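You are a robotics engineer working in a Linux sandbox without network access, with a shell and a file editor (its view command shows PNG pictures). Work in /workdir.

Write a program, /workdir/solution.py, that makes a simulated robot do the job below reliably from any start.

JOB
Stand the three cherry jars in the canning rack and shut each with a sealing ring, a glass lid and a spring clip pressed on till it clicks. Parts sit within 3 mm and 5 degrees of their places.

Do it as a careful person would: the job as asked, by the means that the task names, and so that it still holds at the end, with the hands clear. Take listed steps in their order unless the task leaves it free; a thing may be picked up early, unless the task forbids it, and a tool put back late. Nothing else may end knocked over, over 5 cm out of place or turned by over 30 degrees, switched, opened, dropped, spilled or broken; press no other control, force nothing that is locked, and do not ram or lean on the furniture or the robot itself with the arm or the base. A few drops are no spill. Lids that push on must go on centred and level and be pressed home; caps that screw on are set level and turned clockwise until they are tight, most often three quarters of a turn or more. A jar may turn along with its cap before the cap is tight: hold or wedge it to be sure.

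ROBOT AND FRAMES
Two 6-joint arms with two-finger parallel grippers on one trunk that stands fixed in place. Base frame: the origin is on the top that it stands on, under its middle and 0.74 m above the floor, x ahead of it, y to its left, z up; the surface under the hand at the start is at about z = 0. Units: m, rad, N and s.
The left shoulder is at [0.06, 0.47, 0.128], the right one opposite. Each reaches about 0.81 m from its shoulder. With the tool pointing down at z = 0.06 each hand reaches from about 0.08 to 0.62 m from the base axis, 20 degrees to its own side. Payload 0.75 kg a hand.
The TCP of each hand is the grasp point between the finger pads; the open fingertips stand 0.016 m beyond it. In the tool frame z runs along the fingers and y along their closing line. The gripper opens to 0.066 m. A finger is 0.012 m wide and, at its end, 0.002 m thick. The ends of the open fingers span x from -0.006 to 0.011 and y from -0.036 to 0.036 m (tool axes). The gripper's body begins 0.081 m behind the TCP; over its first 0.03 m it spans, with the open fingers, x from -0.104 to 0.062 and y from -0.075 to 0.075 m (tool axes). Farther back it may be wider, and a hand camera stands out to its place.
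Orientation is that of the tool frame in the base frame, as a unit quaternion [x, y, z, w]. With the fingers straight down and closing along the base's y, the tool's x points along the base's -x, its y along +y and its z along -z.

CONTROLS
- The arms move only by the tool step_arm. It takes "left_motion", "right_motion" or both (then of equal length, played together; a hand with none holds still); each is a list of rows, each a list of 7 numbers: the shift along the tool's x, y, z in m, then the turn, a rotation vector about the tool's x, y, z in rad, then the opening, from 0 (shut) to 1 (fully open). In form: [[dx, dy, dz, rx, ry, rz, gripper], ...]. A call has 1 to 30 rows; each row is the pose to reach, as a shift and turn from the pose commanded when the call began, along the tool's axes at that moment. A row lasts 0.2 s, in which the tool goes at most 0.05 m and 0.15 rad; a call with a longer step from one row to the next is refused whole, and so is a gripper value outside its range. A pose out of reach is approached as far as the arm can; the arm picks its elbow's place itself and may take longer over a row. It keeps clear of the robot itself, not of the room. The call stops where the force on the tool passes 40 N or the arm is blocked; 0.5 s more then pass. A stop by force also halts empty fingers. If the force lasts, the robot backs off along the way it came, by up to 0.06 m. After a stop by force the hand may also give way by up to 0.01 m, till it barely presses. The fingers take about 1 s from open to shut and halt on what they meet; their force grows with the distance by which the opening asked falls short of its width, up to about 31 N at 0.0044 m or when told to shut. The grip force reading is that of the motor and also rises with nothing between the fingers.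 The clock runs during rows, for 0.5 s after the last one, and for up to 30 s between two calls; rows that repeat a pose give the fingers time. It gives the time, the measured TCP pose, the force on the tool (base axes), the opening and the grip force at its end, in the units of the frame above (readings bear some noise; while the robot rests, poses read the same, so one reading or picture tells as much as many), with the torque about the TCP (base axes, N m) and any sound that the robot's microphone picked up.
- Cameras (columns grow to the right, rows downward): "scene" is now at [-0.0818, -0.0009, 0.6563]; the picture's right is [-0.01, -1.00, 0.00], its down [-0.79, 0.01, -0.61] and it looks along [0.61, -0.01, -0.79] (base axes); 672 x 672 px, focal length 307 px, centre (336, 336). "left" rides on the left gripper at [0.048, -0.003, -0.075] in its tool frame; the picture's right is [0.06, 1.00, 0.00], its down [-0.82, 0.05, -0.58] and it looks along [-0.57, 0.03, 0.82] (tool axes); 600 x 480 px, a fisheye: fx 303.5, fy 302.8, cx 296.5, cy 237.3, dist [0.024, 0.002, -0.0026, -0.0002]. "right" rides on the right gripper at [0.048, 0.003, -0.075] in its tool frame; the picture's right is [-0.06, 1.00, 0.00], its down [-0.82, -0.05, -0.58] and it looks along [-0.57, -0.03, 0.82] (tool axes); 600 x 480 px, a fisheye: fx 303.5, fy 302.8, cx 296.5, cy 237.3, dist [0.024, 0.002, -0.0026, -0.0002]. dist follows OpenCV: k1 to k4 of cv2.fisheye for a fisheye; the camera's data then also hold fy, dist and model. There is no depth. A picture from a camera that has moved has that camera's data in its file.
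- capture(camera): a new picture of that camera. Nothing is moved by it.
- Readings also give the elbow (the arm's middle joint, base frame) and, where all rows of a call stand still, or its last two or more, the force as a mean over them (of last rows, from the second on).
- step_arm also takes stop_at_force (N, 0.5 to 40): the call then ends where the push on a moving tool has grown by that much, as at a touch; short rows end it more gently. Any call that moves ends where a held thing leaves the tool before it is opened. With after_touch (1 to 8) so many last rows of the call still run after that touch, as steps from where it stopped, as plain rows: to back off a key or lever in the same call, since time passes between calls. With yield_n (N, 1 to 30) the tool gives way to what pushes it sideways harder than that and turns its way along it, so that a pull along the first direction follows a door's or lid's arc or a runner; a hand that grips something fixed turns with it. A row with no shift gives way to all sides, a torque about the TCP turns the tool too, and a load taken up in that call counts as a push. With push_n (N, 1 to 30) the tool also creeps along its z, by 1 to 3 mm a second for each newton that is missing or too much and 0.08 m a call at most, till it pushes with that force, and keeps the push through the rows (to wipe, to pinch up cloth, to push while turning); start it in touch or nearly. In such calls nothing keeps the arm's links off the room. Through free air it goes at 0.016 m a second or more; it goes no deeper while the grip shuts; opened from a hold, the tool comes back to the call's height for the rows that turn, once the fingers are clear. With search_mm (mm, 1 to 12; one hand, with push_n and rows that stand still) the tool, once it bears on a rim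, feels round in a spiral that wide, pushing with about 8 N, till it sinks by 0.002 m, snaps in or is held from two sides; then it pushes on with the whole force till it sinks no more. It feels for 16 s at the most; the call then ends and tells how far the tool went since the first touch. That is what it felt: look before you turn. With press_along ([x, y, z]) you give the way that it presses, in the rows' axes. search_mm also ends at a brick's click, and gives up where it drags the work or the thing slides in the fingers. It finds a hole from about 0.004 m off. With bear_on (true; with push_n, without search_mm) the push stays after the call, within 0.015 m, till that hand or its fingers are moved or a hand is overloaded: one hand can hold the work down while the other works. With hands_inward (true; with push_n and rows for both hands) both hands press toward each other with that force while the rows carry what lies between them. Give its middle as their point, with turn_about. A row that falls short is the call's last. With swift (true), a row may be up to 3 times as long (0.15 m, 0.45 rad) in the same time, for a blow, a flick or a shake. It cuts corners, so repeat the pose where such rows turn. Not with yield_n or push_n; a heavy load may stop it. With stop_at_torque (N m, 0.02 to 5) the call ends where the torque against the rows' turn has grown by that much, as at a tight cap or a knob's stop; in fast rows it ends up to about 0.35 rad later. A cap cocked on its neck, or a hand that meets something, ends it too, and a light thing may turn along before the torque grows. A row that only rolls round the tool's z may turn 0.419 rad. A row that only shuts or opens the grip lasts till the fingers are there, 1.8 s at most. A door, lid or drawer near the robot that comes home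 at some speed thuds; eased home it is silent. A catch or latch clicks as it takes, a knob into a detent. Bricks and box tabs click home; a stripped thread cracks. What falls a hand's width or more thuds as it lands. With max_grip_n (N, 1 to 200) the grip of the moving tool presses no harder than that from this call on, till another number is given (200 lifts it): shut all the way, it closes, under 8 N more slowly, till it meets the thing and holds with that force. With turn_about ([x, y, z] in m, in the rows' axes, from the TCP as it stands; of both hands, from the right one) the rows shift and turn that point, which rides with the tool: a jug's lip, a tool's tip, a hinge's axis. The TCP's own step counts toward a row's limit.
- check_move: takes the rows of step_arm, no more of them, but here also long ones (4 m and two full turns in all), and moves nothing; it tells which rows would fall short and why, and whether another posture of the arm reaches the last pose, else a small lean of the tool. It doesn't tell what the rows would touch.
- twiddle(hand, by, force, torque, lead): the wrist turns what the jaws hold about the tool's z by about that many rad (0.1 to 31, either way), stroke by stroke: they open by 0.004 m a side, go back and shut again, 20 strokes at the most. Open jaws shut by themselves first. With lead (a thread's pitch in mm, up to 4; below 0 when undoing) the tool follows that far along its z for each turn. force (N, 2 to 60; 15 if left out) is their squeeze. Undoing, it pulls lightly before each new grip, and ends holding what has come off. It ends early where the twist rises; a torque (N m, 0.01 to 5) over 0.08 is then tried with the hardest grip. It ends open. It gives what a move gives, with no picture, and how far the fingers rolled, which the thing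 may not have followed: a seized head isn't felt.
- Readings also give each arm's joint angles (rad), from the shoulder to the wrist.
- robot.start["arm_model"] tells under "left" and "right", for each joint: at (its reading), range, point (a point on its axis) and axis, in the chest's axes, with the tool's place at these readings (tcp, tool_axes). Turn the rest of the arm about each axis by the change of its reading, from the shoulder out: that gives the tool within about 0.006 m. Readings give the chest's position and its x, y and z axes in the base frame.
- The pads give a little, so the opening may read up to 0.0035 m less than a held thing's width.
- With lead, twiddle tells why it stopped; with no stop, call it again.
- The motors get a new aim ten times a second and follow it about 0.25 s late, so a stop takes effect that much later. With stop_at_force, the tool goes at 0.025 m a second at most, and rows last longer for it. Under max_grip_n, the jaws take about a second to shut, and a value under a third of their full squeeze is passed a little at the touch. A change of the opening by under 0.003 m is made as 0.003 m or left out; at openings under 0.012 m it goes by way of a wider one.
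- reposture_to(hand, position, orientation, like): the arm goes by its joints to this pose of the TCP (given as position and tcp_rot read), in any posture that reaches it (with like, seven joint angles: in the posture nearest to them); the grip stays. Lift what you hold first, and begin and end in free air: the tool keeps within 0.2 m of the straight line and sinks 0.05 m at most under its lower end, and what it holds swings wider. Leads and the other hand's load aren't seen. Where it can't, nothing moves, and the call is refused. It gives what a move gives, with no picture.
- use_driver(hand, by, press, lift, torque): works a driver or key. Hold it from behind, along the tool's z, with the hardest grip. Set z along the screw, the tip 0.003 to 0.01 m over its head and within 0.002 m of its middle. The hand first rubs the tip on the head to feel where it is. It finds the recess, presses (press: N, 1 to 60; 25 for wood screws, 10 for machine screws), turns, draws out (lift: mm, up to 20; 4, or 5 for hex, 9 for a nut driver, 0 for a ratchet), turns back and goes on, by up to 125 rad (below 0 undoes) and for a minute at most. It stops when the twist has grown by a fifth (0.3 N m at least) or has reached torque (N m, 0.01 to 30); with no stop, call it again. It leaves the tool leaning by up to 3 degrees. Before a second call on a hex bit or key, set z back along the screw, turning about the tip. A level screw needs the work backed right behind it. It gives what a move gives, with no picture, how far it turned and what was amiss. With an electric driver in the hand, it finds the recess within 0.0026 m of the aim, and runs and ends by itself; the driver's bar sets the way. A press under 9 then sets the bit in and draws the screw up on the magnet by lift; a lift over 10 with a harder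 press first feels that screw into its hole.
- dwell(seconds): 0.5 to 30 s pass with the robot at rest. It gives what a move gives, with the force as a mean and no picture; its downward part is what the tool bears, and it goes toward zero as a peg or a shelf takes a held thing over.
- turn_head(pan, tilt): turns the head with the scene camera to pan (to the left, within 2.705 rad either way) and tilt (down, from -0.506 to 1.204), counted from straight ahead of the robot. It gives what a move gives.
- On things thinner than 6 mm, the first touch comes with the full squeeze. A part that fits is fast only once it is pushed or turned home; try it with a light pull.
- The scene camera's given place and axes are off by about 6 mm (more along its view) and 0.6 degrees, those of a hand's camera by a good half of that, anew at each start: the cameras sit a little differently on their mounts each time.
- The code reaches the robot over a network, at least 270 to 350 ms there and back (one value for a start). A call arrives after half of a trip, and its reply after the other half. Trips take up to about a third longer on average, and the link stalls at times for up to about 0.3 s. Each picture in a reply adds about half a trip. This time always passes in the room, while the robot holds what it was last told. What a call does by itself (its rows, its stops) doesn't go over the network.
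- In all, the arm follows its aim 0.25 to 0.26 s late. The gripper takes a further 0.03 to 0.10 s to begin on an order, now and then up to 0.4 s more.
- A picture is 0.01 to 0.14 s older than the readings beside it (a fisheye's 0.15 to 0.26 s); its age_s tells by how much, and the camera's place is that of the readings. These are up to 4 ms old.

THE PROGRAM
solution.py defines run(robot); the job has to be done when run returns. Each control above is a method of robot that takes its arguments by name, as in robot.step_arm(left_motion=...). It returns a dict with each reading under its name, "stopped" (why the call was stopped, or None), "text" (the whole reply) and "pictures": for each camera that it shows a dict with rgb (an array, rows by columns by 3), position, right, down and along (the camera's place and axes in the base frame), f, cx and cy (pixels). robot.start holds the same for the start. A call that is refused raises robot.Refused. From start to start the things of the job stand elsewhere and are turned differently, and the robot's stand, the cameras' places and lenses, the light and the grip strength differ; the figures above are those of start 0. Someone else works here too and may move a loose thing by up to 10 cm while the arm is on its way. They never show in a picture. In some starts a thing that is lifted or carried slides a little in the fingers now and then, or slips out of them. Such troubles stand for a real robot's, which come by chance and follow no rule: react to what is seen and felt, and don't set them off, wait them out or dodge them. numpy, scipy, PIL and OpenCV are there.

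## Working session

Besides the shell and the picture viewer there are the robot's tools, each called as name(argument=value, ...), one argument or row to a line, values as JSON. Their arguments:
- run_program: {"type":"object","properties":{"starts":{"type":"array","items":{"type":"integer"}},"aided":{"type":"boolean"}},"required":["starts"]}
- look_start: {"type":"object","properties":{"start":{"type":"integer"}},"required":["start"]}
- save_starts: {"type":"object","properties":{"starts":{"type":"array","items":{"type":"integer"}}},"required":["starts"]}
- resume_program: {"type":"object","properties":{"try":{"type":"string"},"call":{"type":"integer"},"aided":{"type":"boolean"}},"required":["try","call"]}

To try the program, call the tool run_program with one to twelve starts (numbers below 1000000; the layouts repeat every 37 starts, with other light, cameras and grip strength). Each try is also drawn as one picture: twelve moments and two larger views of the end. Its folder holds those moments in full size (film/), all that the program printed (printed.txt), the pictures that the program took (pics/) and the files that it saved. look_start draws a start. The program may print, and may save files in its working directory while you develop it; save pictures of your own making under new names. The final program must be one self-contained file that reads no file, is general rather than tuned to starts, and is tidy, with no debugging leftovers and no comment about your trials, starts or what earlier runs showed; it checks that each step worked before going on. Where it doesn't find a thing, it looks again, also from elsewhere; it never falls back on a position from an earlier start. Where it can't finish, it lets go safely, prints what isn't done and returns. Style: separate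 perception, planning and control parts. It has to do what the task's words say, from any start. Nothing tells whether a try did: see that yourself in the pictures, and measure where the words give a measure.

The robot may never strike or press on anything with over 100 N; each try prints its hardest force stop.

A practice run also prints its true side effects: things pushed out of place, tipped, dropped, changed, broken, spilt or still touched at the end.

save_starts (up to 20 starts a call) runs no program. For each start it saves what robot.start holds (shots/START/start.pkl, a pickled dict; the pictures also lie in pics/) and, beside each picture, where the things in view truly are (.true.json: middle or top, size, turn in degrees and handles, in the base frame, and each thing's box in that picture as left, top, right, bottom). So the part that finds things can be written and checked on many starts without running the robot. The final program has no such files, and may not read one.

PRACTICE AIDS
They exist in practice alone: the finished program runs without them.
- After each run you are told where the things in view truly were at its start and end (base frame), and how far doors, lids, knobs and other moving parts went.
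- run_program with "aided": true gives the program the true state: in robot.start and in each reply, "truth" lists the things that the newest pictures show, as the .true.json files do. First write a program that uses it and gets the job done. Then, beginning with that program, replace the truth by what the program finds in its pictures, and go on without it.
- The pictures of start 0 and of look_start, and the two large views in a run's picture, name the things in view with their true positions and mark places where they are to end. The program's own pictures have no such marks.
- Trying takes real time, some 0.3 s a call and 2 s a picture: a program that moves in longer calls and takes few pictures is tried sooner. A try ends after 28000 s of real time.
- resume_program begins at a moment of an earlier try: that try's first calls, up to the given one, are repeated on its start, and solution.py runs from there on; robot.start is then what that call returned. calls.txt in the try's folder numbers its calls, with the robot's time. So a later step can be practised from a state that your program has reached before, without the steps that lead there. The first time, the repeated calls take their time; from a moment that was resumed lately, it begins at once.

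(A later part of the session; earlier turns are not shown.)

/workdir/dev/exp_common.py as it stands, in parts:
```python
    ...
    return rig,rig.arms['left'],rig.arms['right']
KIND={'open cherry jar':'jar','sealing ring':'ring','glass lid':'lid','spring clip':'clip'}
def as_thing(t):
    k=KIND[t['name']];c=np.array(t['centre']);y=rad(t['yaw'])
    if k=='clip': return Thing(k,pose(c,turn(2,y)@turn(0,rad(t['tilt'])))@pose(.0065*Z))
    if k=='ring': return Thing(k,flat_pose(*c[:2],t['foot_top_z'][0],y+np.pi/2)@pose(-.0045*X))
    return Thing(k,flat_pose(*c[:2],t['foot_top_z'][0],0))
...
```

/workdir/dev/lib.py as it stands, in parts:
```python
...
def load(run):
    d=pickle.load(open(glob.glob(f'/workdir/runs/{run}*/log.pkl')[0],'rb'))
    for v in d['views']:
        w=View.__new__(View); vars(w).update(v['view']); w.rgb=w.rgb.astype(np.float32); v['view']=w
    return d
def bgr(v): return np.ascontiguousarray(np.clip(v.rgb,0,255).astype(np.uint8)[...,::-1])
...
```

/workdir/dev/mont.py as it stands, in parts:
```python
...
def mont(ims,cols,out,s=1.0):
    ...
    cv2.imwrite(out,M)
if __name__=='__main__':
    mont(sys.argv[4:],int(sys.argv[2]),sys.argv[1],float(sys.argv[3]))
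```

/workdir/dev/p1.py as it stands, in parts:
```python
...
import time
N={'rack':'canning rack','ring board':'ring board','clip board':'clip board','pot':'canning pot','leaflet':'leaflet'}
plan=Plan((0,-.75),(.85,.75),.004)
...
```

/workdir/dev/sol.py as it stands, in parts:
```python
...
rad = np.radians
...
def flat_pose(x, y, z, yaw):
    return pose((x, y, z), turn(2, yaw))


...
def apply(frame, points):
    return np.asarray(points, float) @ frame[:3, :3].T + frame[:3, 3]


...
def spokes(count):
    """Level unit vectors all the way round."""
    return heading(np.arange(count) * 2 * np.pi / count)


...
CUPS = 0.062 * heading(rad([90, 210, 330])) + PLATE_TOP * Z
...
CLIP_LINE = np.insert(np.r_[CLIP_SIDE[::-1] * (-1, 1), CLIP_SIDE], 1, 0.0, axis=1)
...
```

```bash
cd /workdir && ls shots/0 shots/0/pics && python3 -c "
import json,pickle
d=pickle.load(open('shots/0/start.pkl','rb'))
print([k for k in d])
t=json.load(open('shots/0/pics/000_scene.true.json'))
print(json.dumps(t)[:1500])
"; ls runs | wc -l; du -sh runs
```

```text
shots/0:
pics
start.pkl

shots/0/pics:
000_left.json
000_left.png
000_left.true.json
000_right.json
000_right.png
000_right.true.json
000_scene.json
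000_scene.png
000_scene.true.json
['stopped', 'text', 'clock', 'left_position', 'left_tcp_rot', 'left_wrist_force', 'left_torque', 'left_gripper_width', 'left_grasp_force', 'left_joint angles', 'left_elbow', 'right_position', 'right_tcp_rot', 'right_wrist_force', 'right_torque', 'right_gripper_width', 'right_grasp_force', 'right_joint angles', 'right_elbow', 'chest position', 'chest axes', 'head pan, tilt', 'pictures', 'arm_model']
{"time_s": 0.0, "things": [{"name": "canning rack", "centre": [0.379, 0.043, 0.023], "size": [0.23, 0.23, 0.045], "yaw": -82.0, "tilt": 0, "foot_top_z": [0.0, 0.045], "box": [268, 316, 358, 390]}, {"name": "open cherry jar", "centre": [0.161, 0.165, 0.042], "size": [0.056, 0.056, 0.085], "yaw": 170.0, "tilt": 0, "foot_top_z": [0.0, 0.085], "box": [232, 407, 267, 448]}, {"name": "sealing ring", "centre": [0.348, -0.159, 0.022], "size": [0.057, 0.066, 0.003], "yaw": -89.0, "tilt": 0, "foot_top_z": [0.02, 0.023], "box": [383, 345, 406, 367]}, {"name": "glass lid", "centre": [0.198, -0.282, 0.01], "size": [0.056, 0.056, 0.019], "yaw": 170.0, "tilt": 0, "foot_top_z": [0.0, 0.019], "box": [445, 400, 472, 426]}, {"name": "open cherry jar", "centre": [0.147, 0.328, 0.042], "size": [0.056, 0.056, 0.085], "yaw": 149.0, "tilt": 0, "foot_top_z": [0.0, 0.085], "box": [143, 415, 189, 457]}, {"name": "sealing ring", "centre": [0.35, -0.249, 0.022], "size": [0.057, 0.066, 0.003], "yaw": -89.0, "tilt": 0, "foot_top_z": [0.02, 0.023], "box": [418, 343, 442, 366]}, {"name": "glass lid", "centre": [0.216, -0.439, 0.01], "size": [0.056, 0.056, 0.019], "yaw": -70.0, "tilt": 0, "foot_top_z": [0.0, 0.019], "box": [511, 392, 539, 416]}, {"name": "open cherry jar", "centre": [0.295, 0.379, 0.042], "size": [0.056, 0.056, 0.085], "yaw": -119.0, "tilt": 0, "foot_top_z": [0.0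, 0.085], "box": [144, 354, 184, 392]}, {"name": "sealing ring", "centre": [0.352, -0.339, 0.022], "size": [0.057, 0.066, 0.003], "y
36
1.2G	runs
```

```bash
cd /workdir && cat > dev/layouts.py <<'EOF'
from lib import *
def layout(s):
    th={}
    for c in ['scene','left','right']:
        for t in json.load(open(f'/workdir/shots/{s}/pics/000_{c}.true.json'))['things']:
            th[(t['name'],tuple(t['centre']))]=t
    return list(th.values())
if __name__=='__main__':
    ims=[];S=330
    for s in range(0,37):
        T=layout(s);im=np.full((int(.8*S),int(1.44*S),3),255,np.uint8)
        px=lambda p:np.rint(np.stack([(.72-np.asarray(p)[...,1])*S,(.8-np.asarray(p)[...,0])*S],-1)).astype(np.int32)
        def poly(P,col,cl=True): cv2.polylines(im,[px(P)],cl,col,1,cv2.LINE_AA)
        for sg in(1,-1):
            sh=np.array([.06,sg*.47,0]);poly(sh+.105*spokes(20),(0,0,0));poly(sh+.58*spokes(90),(200,200,200));poly(sh+.72*spokes(90),(230,200,200))
        poly(.055*spokes(20),(0,0,0));n={}
        for t in T:
            c=np.array(t['centre']);F=flat_pose(*c,rad(t['yaw']));k=t['name'];n[k]=n.get(k,0)+1
            if k=='canning rack':
                poly(c+.115*spokes(30),(90,90,90))
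                for cup in apply(F,CUPS): poly(cup+.03*spokes(16),(90,90,90))
            elif 'jar' in k: poly(c+.028*spokes(16),(0,0,220))
            elif 'lid' in k: poly(c+.028*spokes(16),(220,120,0) if t['tilt']<5 else (220,0,220))
            elif 'ring' in k and 'sealing' in k: poly(c+.028*spokes(16),(0,140,255))
            elif 'pot' in k: poly(c+.122*spokes(30),(120,0,0))
            elif k=='spring clip': poly(apply(as_thing(t).frame,CLIP_LINE),(0,140,0) if t['foot_top_z'][1]<.017 else (200,0,200),False)
            else:
                h=np.array(t['size'])/2;poly(apply(F,np.array([[1,1,0],[-1,1,0],[-1,-1,0],[1,-1,0]])*h),(0,70,120))
        cv2.putText(im,str(s),(2,14),0,.5,(0,0,0));ims.append(im)
        print(s,[n.get(k,0) for k in('open cherry jar','sealing ring','glass lid','spring clip','canning pot')],end='; ')
    mont(ims[:20],4,'/workdir/v/lay1.png');mont(ims[20:],4,'/workdir/v/lay2.png')
EOF
mkdir -p v; python3 dev/layouts.py; cat dev/mont.py
```

```text
0 [3, 3, 3, 3, 0]; 1 [3, 3, 3, 3, 0]; 2 [3, 3, 3, 3, 0]; 3 [3, 3, 3, 3, 0]; 4 [3, 3, 3, 3, 0]; 5 [3, 3, 3, 3, 0]; 6 [3, 3, 3, 3, 0]; 7 [3, 3, 3, 3, 0]; 8 [3, 3, 3, 3, 1]; 9 [3, 3, 3, 3, 1]; 10 [3, 3, 3, 3, 1]; 11 [3, 3, 3, 3, 1]; 12 [3, 3, 3, 3, 0]; 13 [3, 3, 3, 3, 0]; 14 [3, 3, 3, 3, 0]; 15 [3, 3, 3, 3, 0]; 16 [3, 3, 3, 3, 0]; 17 [3, 3, 3, 3, 0]; 18 [3, 3, 3, 3, 0]; 19 [3, 3, 3, 3, 1]; 20 [3, 3, 3, 3, 0]; 21 [3, 3, 3, 3, 0]; 22 [3, 3, 3, 3, 1]; 23 [3, 3, 3, 3, 1]; 24 [3, 3, 3, 3, 0]; 25 [3, 3, 3, 3, 0]; 26 [3, 3, 3, 3, 0]; 27 [3, 3, 3, 3, 0]; 28 [3, 3, 3, 3, 0]; 29 [3, 3, 3, 3, 1]; 30 [3, 3, 3, 3, 0]; 31 [3, 3, 3, 3, 0]; 32 [3, 3, 3, 3, 0]; 33 [3, 3, 3, 3, 0]; 34 [3, 3, 3, 3, 0]; 35 [3, 3, 3, 3, 0]; 36 [3, 3, 3, 3, 0]; import sys,cv2,numpy as np
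def mont(ims,cols,out,s=1.0):
    ims=[cv2.imread(i) if isinstance(i,str) else i for i in ims]
    h=max(i.shape[0] for i in ims); w=max(i.shape[1] for i in ims)
    rows=(len(ims)+cols-1)//cols
    M=np.zeros((rows*h,cols*w,3),np.uint8)
    for k,i in enumerate(ims):
        if i.ndim==2: i=np.dstack([i]*3)
        M[k//cols*h:k//cols*h+i.shape[0],k%cols*w:k%cols*w+i.shape[1]]=i
    if s!=1: M=cv2.resize(M,None,fx=s,fy=s,interpolation=cv2.INTER_AREA if s<1 else cv2.INTER_CUBIC)
    cv2.imwrite(out,M)
if __name__=='__main__':
    mont(sys.argv[4:],int(sys.argv[2]),sys.argv[1],float(sys.argv[3]))
```

View /workdir/v/lay1.png

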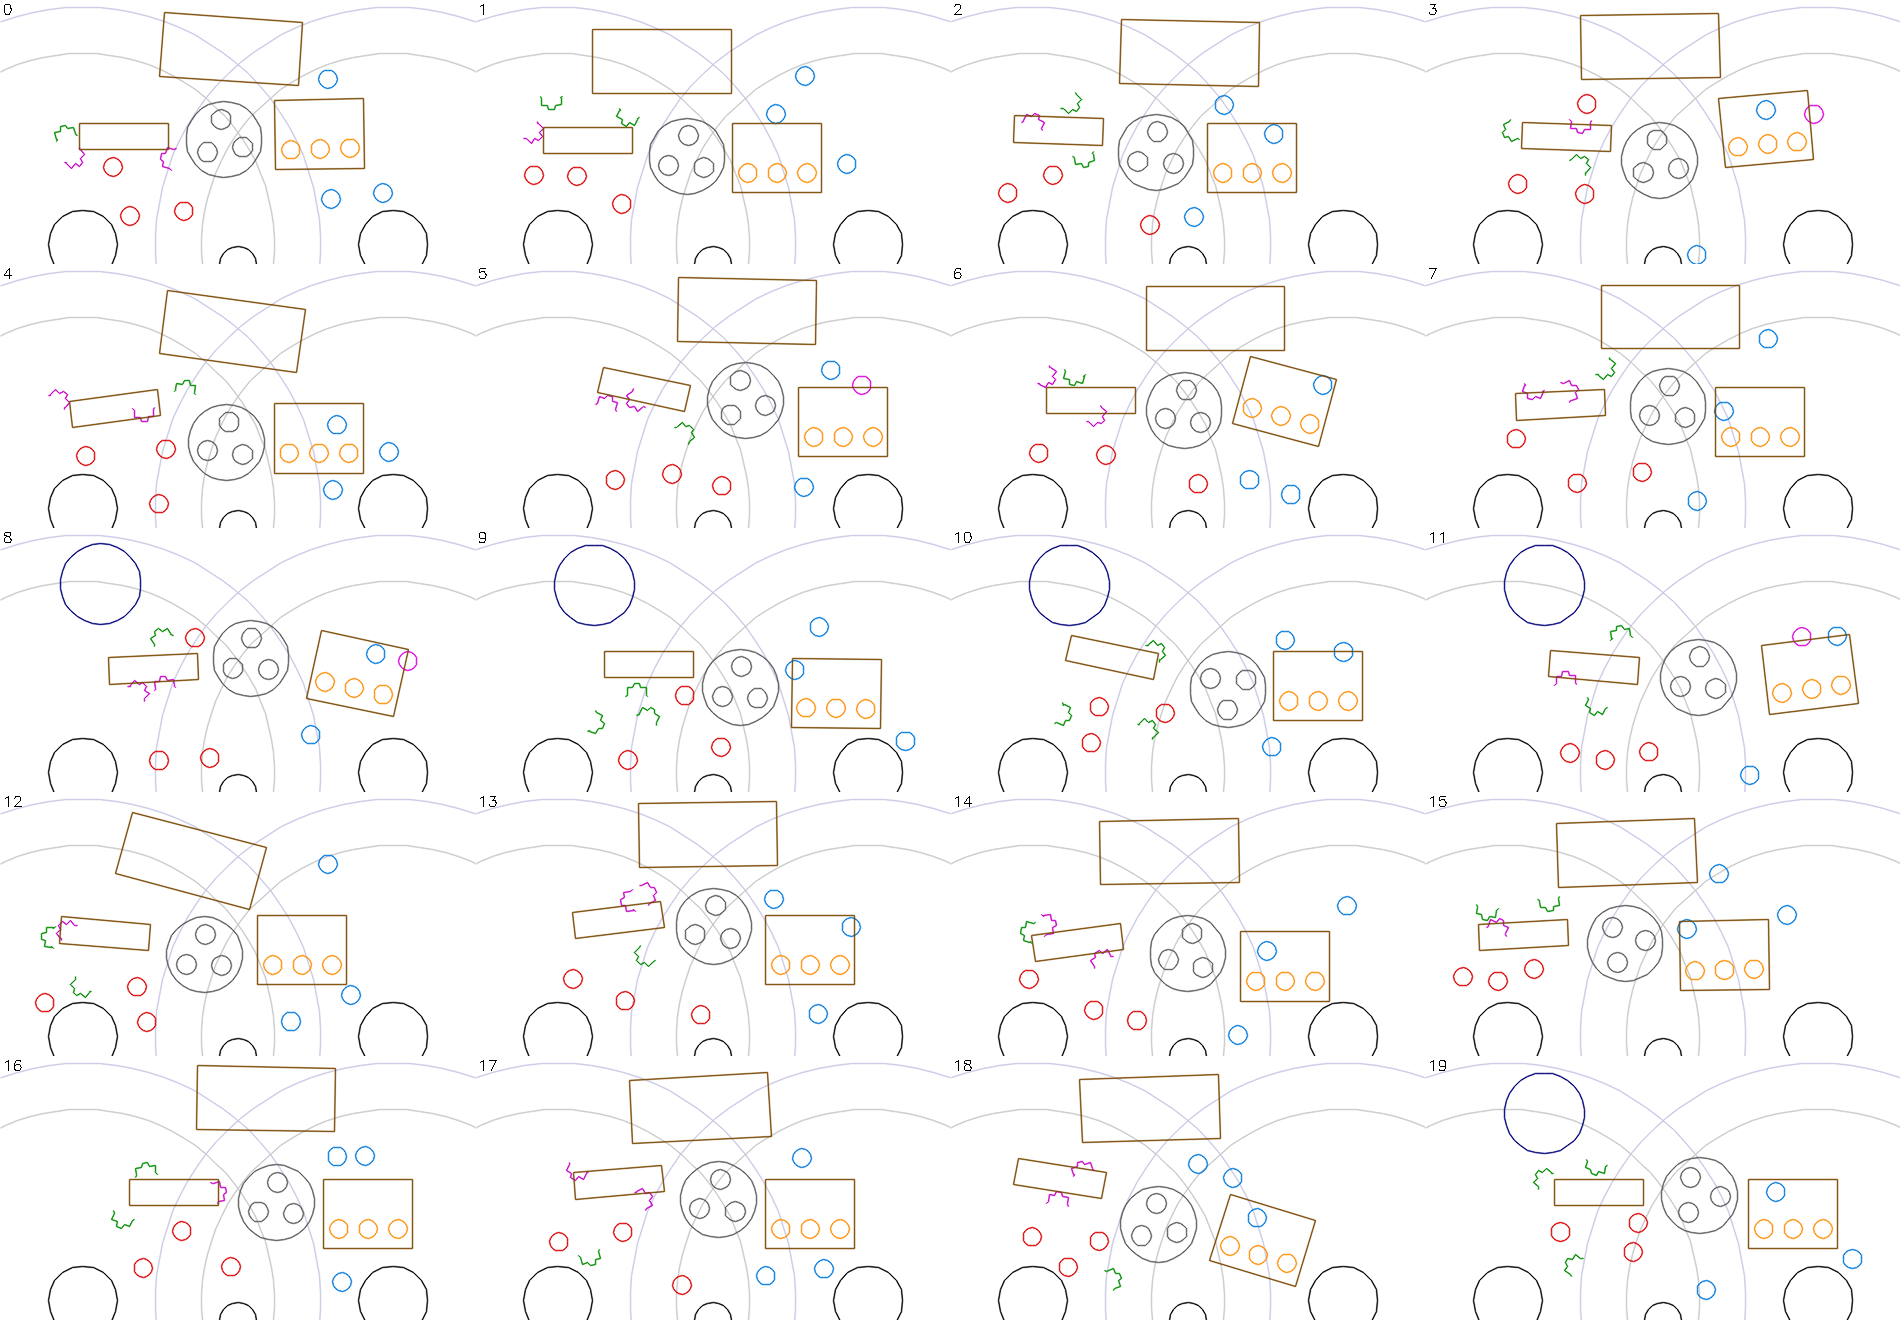

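View /workdir/v/lay2.png

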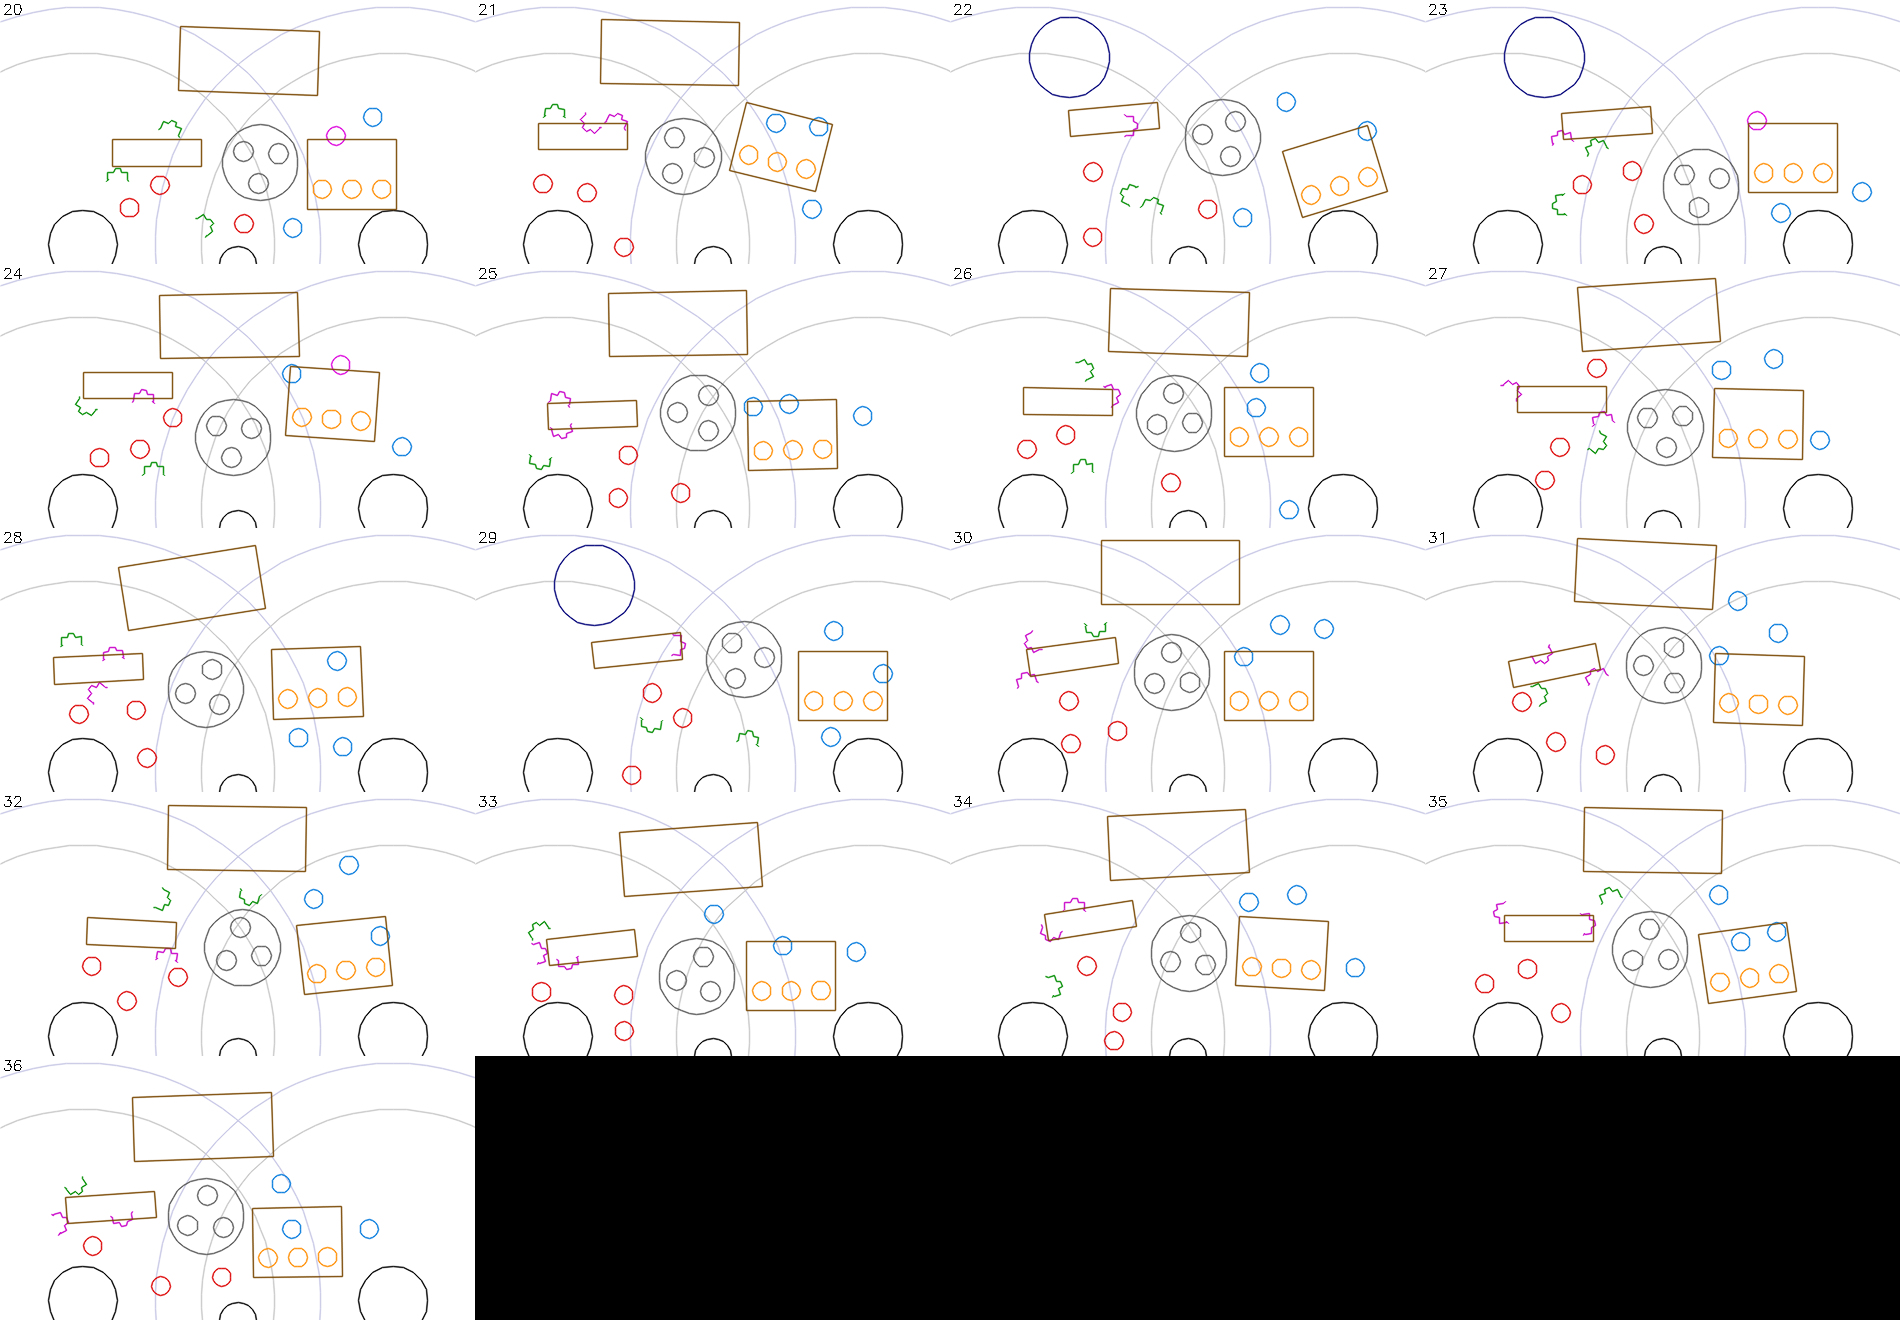

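```bash
cd /workdir && ls runs; cat > dev/a.py <<'EOF'
from lib import *
for r in ['016','020','022','023']:
    d=load(r);print(r,[(i,v['tag']) for i,v in enumerate(d['views'])])
d=load('016');ims=[bgr(v['view']) for v in d['views'] if v['tag'] in('held','on')][:6]
d=load('023');ims+=[bgr(v['view']) for v in d['views'] if v['tag'] in('held',)][1:2]
d=load('022');ims+=[bgr(v['view']) for v in d['views'] if v['tag'] in('w1','rel')][:2]
mont(ims,3,'v/a.png')
EOF
python3 dev/a.py
```

```text
002_start1
004_start0
005_start4
006_start0
007_start0
008_start0
009_start0
010_start0
011_start0
012_start0
013_start0
014_start0
015_start0
016_start0
017_start0
018_start0
019_start0
020_start0
021_start0
022_start0
023_start0
024_start1
025_start11
025_start18
025_start23
025_start24
025_start25
025_start28
025_start3
025_start33
025_start36
025_start5
025_start7
025_start8
026_start20
026_start9
016 [(0, 'watch'), (1, 'grip'), (2, 'held'), (3, 'on'), (4, 'w1'), (5, 'rel'), (6, 'w3'), (7, 'grip'), (8, 'held'), (9, 'on'), (10, 'w1'), (11, 'rel'), (12, 'w3'), (13, 'watch')]
020 [(0, 'watch'), (1, 'grip'), (2, 'held'), (3, 'grip'), (4, 'held'), (5, 'on'), (6, 'w1'), (7, 'w'), (8, 'w'), (9, 'w'), (10, 'rel'), (11, 'w3')]
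022 [(0, 'grip'), (1, 'held'), (2, 'on'), (3, 'w1'), (4, 'rel'), (5, 'rel'), (6, 'w3')]
023 [(0, 'held'), (1, 'held'), (2, 'held'), (3, 'held'), (4, 'held'), (5, 'held'), (6, 'held')]
```

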